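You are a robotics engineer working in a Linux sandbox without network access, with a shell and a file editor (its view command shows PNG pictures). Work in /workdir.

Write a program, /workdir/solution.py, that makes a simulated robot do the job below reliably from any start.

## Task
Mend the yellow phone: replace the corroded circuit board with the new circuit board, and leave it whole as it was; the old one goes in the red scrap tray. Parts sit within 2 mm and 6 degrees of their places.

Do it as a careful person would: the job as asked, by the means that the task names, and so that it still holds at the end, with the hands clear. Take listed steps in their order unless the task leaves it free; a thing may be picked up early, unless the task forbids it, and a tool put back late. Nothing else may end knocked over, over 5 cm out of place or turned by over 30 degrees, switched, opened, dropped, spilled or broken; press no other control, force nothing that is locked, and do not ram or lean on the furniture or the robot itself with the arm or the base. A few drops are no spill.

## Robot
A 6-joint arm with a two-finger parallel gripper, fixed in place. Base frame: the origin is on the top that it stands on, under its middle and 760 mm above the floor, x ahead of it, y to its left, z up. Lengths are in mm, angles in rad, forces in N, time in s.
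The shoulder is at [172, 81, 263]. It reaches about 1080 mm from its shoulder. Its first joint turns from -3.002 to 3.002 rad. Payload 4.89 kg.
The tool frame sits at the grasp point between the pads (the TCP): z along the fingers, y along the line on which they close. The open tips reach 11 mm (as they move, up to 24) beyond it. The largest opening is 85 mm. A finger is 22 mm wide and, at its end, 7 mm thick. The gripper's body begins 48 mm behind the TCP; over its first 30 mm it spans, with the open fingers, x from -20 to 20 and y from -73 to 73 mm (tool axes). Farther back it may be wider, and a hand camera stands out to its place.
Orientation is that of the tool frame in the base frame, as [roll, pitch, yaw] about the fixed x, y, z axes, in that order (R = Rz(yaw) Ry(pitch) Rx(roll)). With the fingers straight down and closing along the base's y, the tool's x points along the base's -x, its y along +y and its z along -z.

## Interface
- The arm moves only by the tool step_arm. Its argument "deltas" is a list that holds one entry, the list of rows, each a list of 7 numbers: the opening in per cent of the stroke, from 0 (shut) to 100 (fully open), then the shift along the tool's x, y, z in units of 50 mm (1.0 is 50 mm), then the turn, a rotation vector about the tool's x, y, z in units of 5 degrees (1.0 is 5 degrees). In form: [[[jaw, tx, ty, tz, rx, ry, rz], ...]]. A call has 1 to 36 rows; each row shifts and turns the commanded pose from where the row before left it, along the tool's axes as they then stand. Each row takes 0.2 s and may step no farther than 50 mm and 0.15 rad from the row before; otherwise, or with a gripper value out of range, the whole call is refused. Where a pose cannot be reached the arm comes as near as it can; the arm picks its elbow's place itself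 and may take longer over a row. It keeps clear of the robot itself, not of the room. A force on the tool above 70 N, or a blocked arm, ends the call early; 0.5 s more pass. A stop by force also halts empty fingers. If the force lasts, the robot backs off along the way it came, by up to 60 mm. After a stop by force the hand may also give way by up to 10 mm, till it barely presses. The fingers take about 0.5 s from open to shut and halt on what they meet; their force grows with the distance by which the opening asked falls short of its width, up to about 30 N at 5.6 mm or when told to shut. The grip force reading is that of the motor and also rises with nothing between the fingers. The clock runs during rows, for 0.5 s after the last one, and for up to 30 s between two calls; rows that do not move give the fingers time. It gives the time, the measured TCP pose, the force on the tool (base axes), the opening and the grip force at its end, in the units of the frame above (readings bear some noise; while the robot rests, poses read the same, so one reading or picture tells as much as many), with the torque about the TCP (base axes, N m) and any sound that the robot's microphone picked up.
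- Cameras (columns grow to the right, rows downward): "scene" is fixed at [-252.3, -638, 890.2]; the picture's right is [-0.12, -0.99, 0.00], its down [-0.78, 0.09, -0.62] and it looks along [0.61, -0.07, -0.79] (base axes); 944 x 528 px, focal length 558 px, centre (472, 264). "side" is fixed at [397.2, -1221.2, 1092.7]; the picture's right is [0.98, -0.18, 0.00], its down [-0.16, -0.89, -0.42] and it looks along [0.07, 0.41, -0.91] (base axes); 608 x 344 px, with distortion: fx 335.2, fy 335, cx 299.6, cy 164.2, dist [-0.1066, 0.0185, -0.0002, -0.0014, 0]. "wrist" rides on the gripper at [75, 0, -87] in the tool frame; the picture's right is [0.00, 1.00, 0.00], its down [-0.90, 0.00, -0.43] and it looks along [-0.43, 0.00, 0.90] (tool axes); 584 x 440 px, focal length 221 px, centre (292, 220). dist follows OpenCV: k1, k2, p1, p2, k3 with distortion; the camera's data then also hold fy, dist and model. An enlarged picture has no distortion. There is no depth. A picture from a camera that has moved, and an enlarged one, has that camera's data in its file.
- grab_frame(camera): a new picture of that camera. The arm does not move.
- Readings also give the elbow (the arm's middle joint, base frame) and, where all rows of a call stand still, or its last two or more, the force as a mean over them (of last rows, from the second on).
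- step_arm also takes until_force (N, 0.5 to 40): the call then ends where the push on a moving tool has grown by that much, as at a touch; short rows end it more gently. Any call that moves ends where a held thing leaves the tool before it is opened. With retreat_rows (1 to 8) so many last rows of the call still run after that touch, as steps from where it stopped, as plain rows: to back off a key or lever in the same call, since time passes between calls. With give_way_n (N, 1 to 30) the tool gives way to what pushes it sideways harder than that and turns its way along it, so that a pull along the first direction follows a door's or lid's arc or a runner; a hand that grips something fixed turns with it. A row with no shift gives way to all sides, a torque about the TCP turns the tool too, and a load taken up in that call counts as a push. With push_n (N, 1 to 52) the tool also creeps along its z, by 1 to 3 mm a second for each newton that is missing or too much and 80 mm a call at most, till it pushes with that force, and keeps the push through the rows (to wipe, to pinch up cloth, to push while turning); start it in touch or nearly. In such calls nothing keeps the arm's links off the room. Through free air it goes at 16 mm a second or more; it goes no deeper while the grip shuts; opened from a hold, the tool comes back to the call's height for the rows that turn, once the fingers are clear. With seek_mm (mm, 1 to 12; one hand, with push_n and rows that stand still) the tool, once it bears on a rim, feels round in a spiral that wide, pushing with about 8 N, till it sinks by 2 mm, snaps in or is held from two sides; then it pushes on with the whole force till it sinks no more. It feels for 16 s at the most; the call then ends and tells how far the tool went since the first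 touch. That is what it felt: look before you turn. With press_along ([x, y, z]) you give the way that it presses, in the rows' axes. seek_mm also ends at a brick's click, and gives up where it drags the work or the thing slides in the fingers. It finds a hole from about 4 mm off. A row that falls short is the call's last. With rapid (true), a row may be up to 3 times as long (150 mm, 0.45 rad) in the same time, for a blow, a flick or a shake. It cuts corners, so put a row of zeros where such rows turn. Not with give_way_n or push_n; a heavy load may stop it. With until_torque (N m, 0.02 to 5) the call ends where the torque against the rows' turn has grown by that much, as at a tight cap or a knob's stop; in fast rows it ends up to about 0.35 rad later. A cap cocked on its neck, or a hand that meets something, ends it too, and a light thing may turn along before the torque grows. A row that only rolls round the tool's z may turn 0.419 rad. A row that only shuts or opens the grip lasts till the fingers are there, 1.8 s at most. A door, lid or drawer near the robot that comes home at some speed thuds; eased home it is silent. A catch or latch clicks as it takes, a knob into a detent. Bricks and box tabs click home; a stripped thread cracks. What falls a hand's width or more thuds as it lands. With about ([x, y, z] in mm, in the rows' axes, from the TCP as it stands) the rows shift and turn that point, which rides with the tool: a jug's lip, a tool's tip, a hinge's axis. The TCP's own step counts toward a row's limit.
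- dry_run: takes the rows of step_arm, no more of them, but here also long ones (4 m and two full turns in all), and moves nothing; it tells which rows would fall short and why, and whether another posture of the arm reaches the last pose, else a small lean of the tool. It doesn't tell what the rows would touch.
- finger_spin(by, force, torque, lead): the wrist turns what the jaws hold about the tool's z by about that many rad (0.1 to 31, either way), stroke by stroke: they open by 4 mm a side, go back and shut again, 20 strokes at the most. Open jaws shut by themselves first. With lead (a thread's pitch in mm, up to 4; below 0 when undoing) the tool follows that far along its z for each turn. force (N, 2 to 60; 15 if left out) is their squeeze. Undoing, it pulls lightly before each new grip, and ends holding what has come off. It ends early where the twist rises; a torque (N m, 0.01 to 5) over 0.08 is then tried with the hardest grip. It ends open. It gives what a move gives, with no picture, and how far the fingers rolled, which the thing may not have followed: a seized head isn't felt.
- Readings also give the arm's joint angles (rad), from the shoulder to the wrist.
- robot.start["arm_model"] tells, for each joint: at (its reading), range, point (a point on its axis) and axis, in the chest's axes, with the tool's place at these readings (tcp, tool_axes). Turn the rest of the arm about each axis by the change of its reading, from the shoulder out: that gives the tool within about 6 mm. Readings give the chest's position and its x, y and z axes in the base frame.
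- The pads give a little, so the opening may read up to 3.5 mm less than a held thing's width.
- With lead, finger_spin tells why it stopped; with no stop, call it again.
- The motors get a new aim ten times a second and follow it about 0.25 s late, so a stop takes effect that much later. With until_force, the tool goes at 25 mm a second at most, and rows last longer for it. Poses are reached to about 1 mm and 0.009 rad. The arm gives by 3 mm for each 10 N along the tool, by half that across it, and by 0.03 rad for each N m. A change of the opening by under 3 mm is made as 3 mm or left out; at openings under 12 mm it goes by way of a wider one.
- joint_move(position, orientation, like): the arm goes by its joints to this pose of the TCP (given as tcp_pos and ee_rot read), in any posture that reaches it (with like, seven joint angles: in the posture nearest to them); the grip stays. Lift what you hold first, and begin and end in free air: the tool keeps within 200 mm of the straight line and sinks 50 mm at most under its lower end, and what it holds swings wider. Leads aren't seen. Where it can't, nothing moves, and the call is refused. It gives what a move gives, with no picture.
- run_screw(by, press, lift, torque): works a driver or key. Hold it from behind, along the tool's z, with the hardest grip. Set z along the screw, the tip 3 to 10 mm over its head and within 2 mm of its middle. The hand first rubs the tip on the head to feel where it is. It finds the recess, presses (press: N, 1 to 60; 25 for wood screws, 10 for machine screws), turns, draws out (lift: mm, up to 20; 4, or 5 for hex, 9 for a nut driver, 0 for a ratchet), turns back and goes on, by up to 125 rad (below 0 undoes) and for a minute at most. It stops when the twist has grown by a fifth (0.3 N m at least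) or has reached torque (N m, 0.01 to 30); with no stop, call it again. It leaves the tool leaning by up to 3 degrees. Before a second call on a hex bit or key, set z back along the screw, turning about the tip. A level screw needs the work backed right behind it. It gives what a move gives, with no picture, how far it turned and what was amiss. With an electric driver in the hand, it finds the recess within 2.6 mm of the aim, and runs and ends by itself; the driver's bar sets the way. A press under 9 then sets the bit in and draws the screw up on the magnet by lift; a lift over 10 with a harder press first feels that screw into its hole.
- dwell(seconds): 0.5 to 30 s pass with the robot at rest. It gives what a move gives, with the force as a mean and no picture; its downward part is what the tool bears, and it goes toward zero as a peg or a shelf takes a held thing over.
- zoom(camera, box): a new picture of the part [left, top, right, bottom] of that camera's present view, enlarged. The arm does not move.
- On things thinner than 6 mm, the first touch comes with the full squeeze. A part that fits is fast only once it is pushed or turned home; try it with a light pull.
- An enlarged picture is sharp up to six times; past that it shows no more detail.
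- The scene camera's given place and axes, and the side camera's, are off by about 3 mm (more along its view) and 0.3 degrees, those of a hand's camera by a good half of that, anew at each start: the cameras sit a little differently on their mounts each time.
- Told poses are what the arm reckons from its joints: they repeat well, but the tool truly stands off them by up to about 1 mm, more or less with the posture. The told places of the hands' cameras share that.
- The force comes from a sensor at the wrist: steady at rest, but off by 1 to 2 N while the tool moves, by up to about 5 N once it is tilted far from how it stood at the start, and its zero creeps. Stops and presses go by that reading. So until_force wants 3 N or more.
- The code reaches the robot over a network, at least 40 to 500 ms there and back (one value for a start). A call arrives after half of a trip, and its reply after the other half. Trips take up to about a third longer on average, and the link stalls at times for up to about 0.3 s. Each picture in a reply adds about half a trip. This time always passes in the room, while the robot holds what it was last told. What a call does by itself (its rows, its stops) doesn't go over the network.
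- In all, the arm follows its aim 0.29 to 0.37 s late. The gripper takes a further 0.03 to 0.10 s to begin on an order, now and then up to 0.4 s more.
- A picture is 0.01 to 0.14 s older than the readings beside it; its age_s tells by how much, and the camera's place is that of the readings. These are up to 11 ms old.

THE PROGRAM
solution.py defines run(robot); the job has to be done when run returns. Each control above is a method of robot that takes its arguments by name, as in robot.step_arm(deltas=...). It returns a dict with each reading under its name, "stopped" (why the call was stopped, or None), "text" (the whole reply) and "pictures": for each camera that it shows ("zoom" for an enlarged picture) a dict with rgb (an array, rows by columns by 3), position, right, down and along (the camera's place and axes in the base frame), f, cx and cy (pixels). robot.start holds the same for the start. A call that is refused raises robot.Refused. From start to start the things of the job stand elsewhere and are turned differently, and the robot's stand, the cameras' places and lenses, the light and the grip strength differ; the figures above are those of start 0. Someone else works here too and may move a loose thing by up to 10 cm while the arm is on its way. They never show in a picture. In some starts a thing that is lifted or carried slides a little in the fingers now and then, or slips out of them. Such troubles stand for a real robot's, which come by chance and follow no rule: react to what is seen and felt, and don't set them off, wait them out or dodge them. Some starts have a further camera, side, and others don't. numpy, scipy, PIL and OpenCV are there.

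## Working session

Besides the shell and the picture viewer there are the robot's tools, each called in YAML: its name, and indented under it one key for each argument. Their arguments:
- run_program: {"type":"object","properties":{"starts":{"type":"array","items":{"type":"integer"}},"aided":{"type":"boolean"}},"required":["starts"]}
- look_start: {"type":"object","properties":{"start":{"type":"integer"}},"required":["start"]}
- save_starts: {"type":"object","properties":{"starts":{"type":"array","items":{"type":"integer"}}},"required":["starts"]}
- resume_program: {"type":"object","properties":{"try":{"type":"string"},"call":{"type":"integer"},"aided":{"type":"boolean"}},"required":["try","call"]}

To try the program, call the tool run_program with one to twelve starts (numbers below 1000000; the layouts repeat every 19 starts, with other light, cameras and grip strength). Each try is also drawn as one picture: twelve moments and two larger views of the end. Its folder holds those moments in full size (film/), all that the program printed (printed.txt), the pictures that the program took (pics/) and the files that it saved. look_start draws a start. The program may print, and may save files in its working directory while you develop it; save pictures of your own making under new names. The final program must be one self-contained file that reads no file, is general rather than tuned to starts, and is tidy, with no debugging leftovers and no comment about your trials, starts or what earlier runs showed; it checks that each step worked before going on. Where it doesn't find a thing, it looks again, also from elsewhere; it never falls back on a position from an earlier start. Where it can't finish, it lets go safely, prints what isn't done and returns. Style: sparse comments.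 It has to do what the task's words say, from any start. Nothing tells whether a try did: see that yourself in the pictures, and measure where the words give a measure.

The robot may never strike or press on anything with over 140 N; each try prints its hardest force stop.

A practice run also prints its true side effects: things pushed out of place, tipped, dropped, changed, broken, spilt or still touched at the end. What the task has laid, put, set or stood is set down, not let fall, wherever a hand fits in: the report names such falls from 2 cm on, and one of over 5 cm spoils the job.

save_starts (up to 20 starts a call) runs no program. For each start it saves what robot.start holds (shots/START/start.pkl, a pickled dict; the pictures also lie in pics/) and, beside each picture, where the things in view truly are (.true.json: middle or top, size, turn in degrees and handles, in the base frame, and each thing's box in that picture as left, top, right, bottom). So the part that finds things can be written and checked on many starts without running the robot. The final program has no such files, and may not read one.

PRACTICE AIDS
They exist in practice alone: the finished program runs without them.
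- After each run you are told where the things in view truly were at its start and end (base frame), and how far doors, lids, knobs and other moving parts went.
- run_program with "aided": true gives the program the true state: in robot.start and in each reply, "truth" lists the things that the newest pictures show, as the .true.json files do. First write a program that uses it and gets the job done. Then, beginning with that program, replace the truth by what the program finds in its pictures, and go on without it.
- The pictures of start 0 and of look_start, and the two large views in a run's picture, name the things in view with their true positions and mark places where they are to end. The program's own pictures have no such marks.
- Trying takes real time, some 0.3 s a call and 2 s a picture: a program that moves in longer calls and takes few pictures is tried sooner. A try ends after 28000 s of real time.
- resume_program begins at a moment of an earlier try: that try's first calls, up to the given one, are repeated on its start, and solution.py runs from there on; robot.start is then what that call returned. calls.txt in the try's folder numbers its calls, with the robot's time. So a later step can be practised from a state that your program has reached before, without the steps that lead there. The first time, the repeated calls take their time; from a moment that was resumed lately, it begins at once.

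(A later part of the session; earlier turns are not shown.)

View /tmp/a.png

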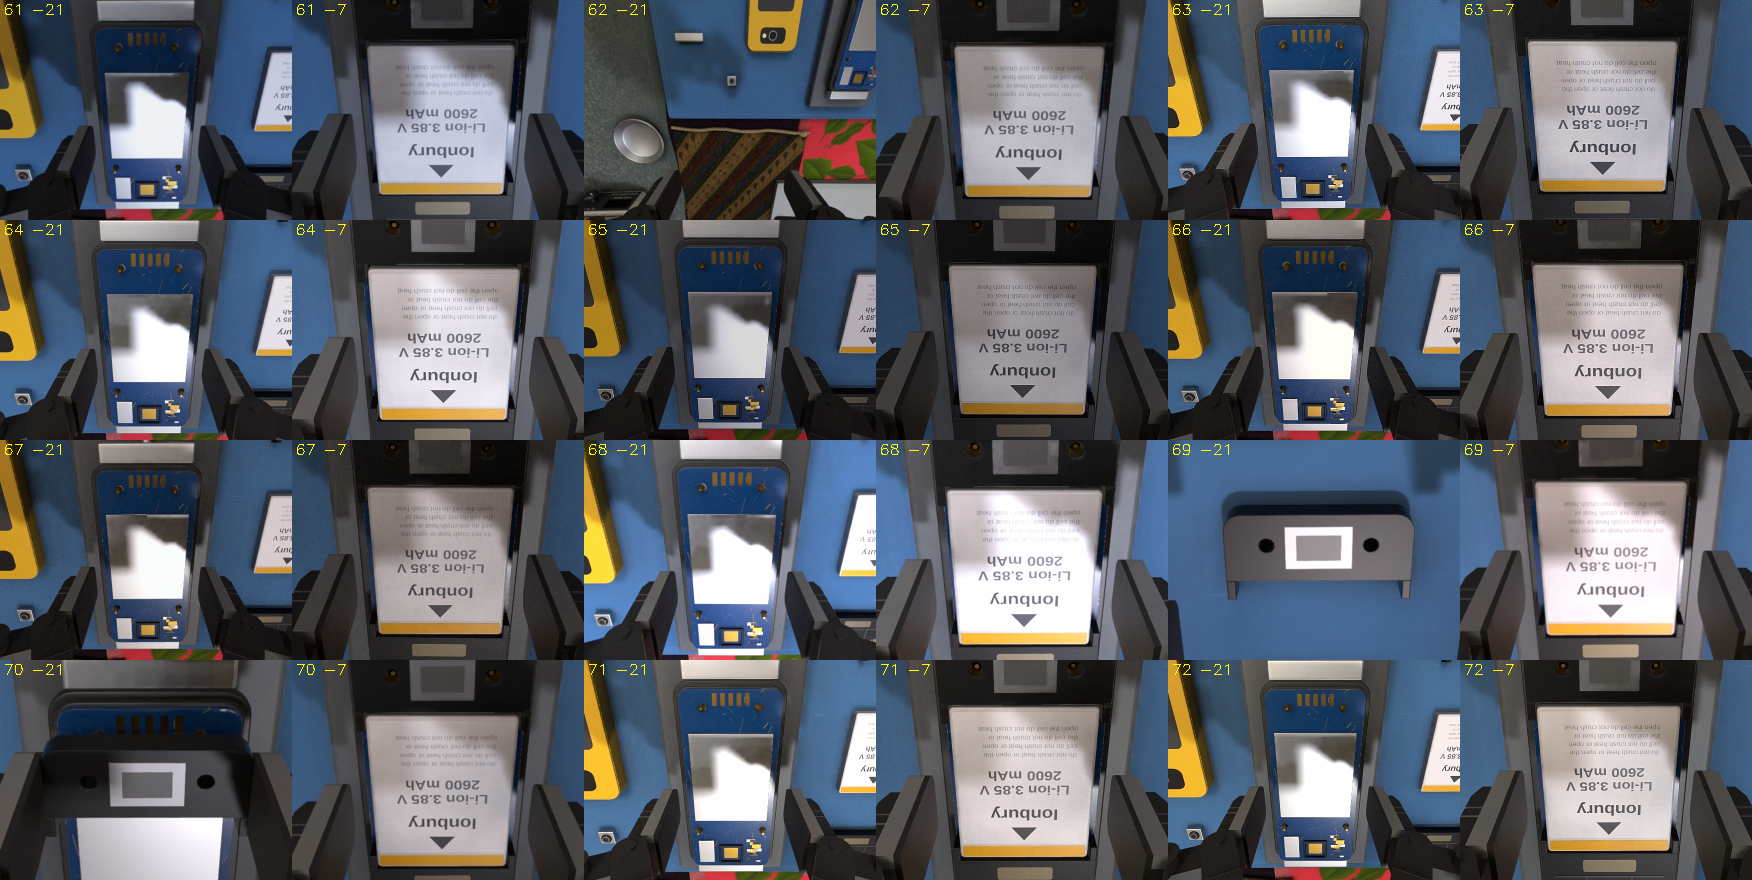

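View /tmp/s62.png

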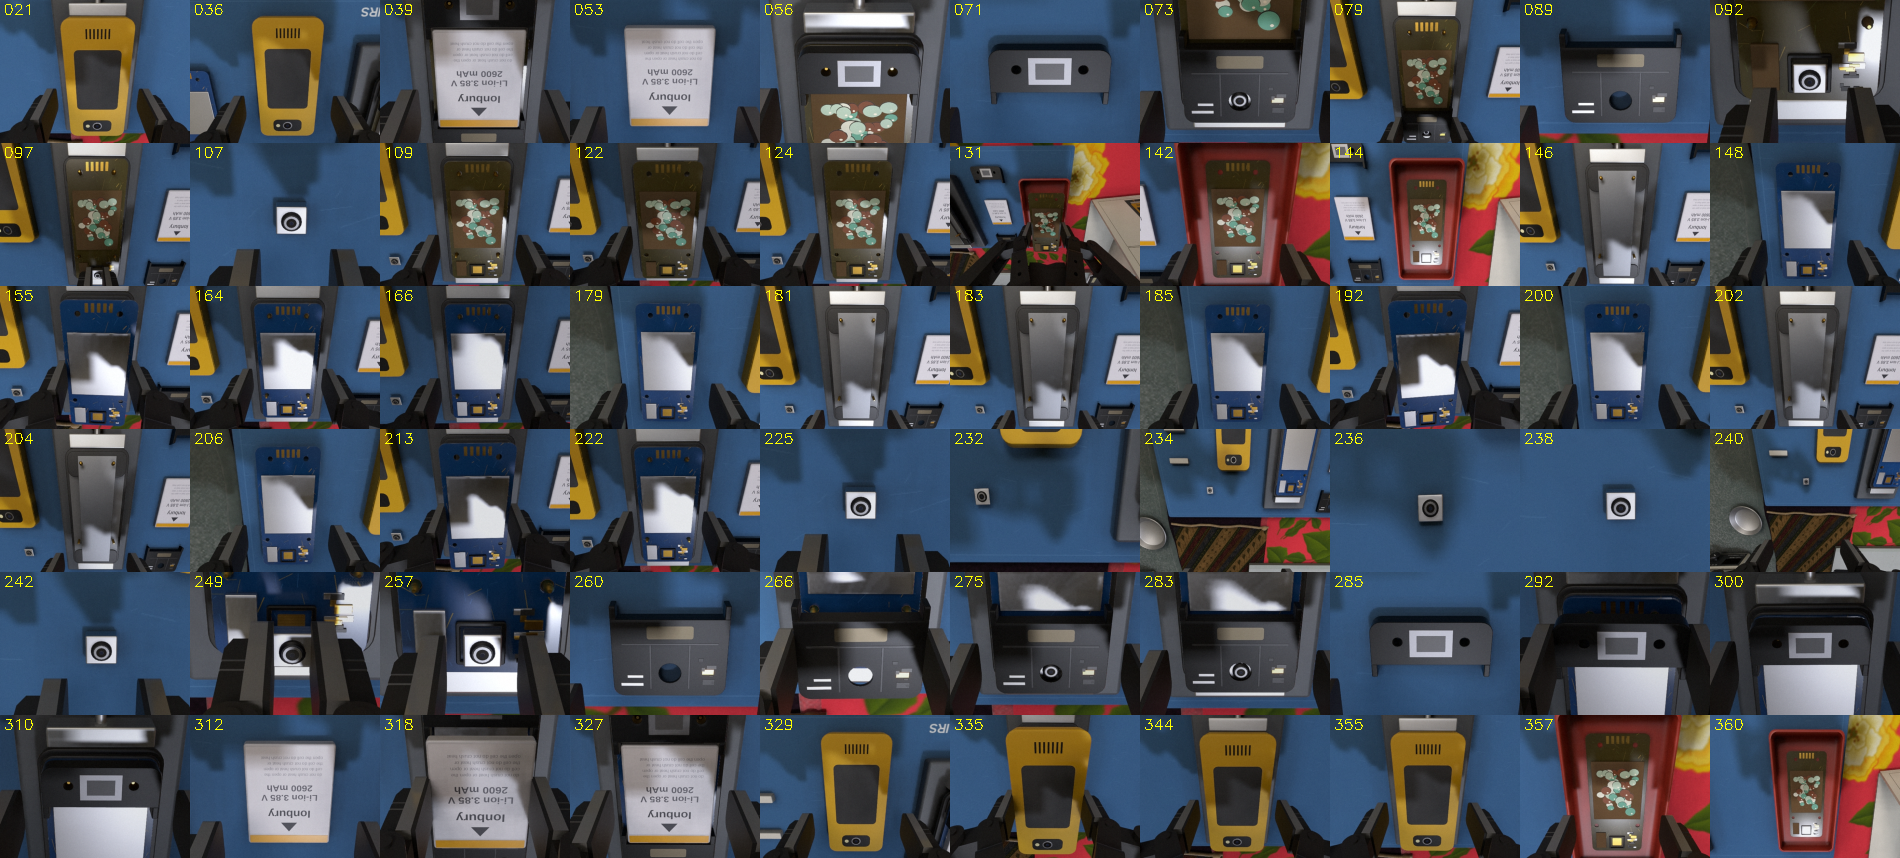

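View /tmp/s69.png

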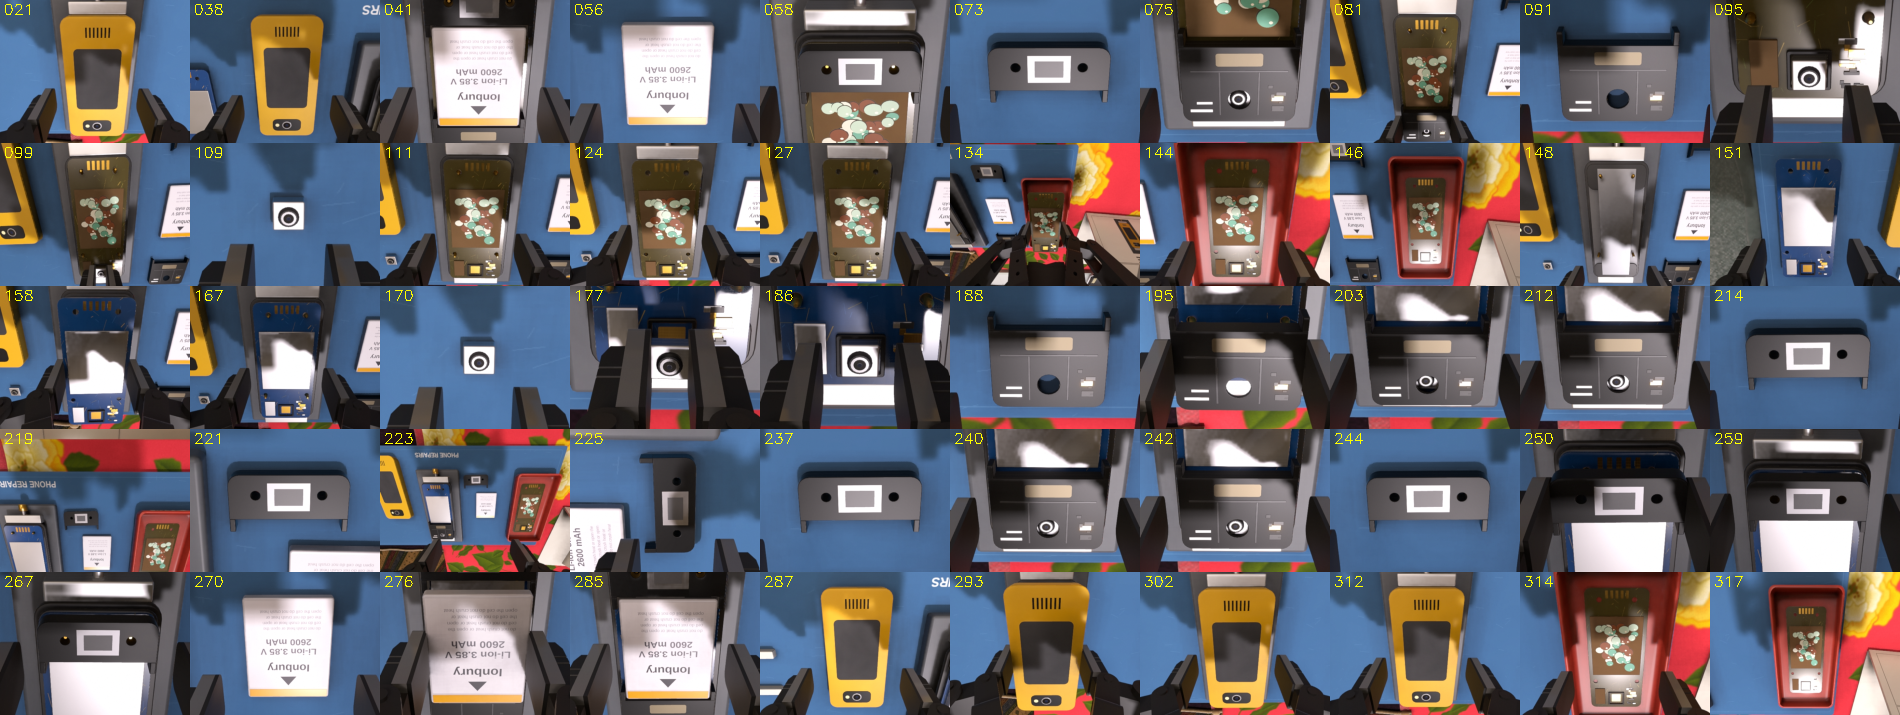

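View /tmp/s70.png

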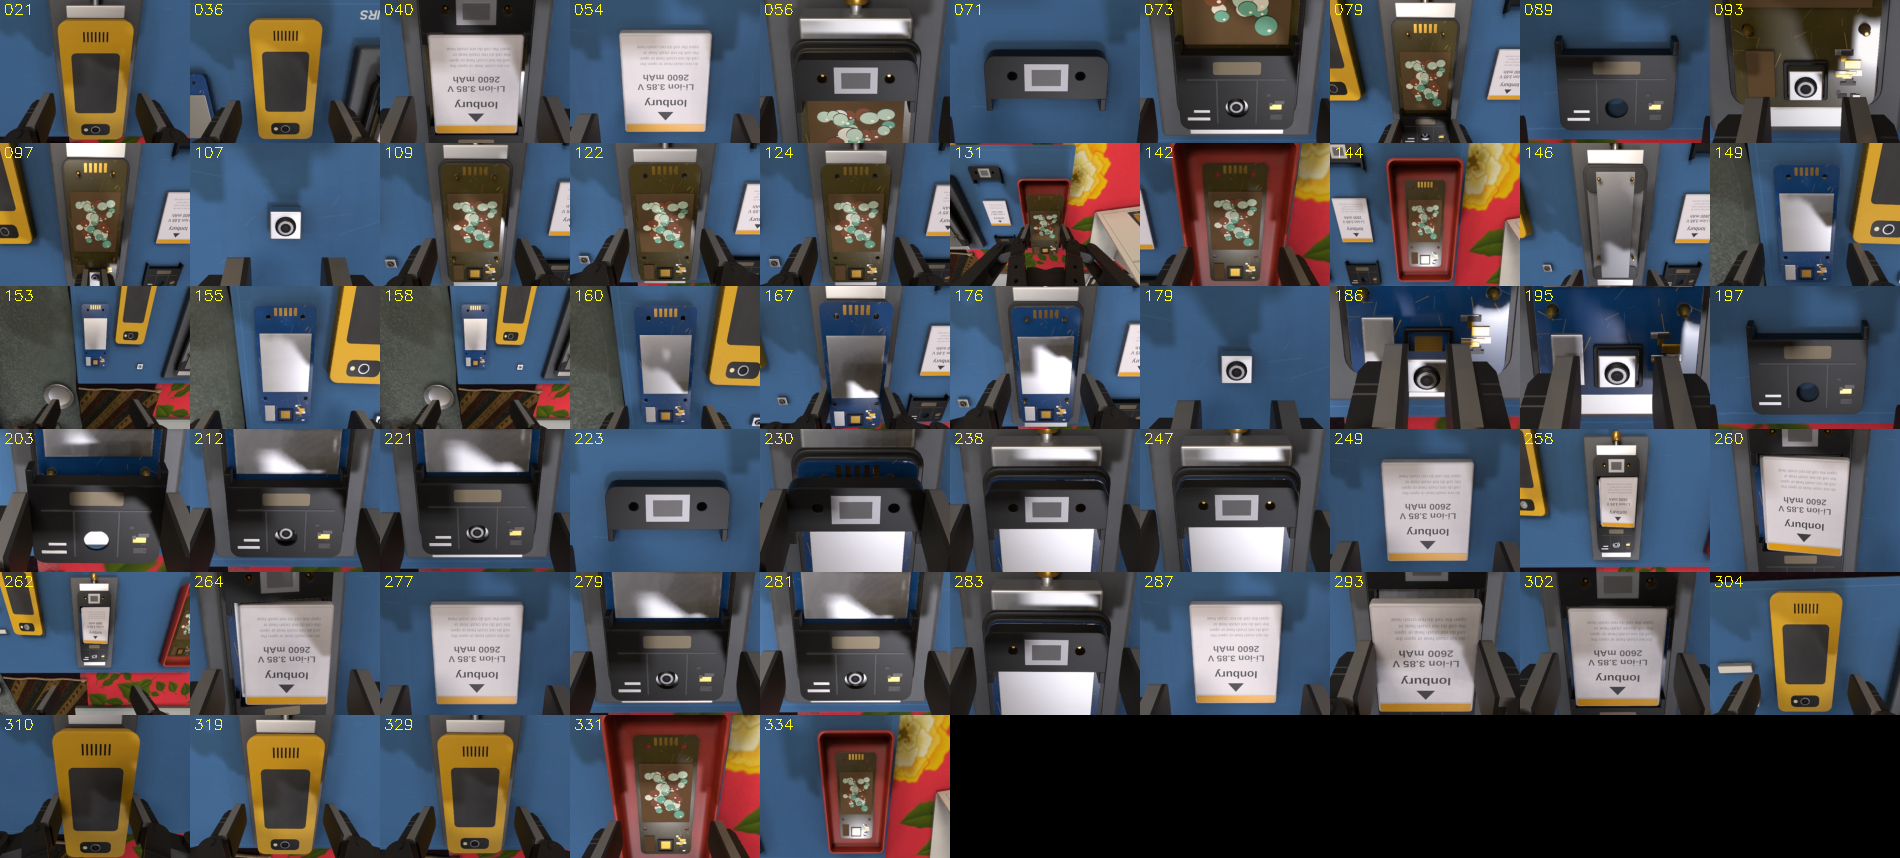

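```bash
cd /workdir && md5sum solution.py final_v1.py && wc -l solution.py && python -m py_compile solution.py && echo compiles && grep -nE "open\(|pickle|truth|imread|imwrite|np\.load|np\.save" solution.py; echo "grep done"
```

```text
f530a26969df5aaa908f81cfb306a9b1  solution.py
f530a26969df5aaa908f81cfb306a9b1  final_v1.py
1571 solution.py
compiles
grep done
```

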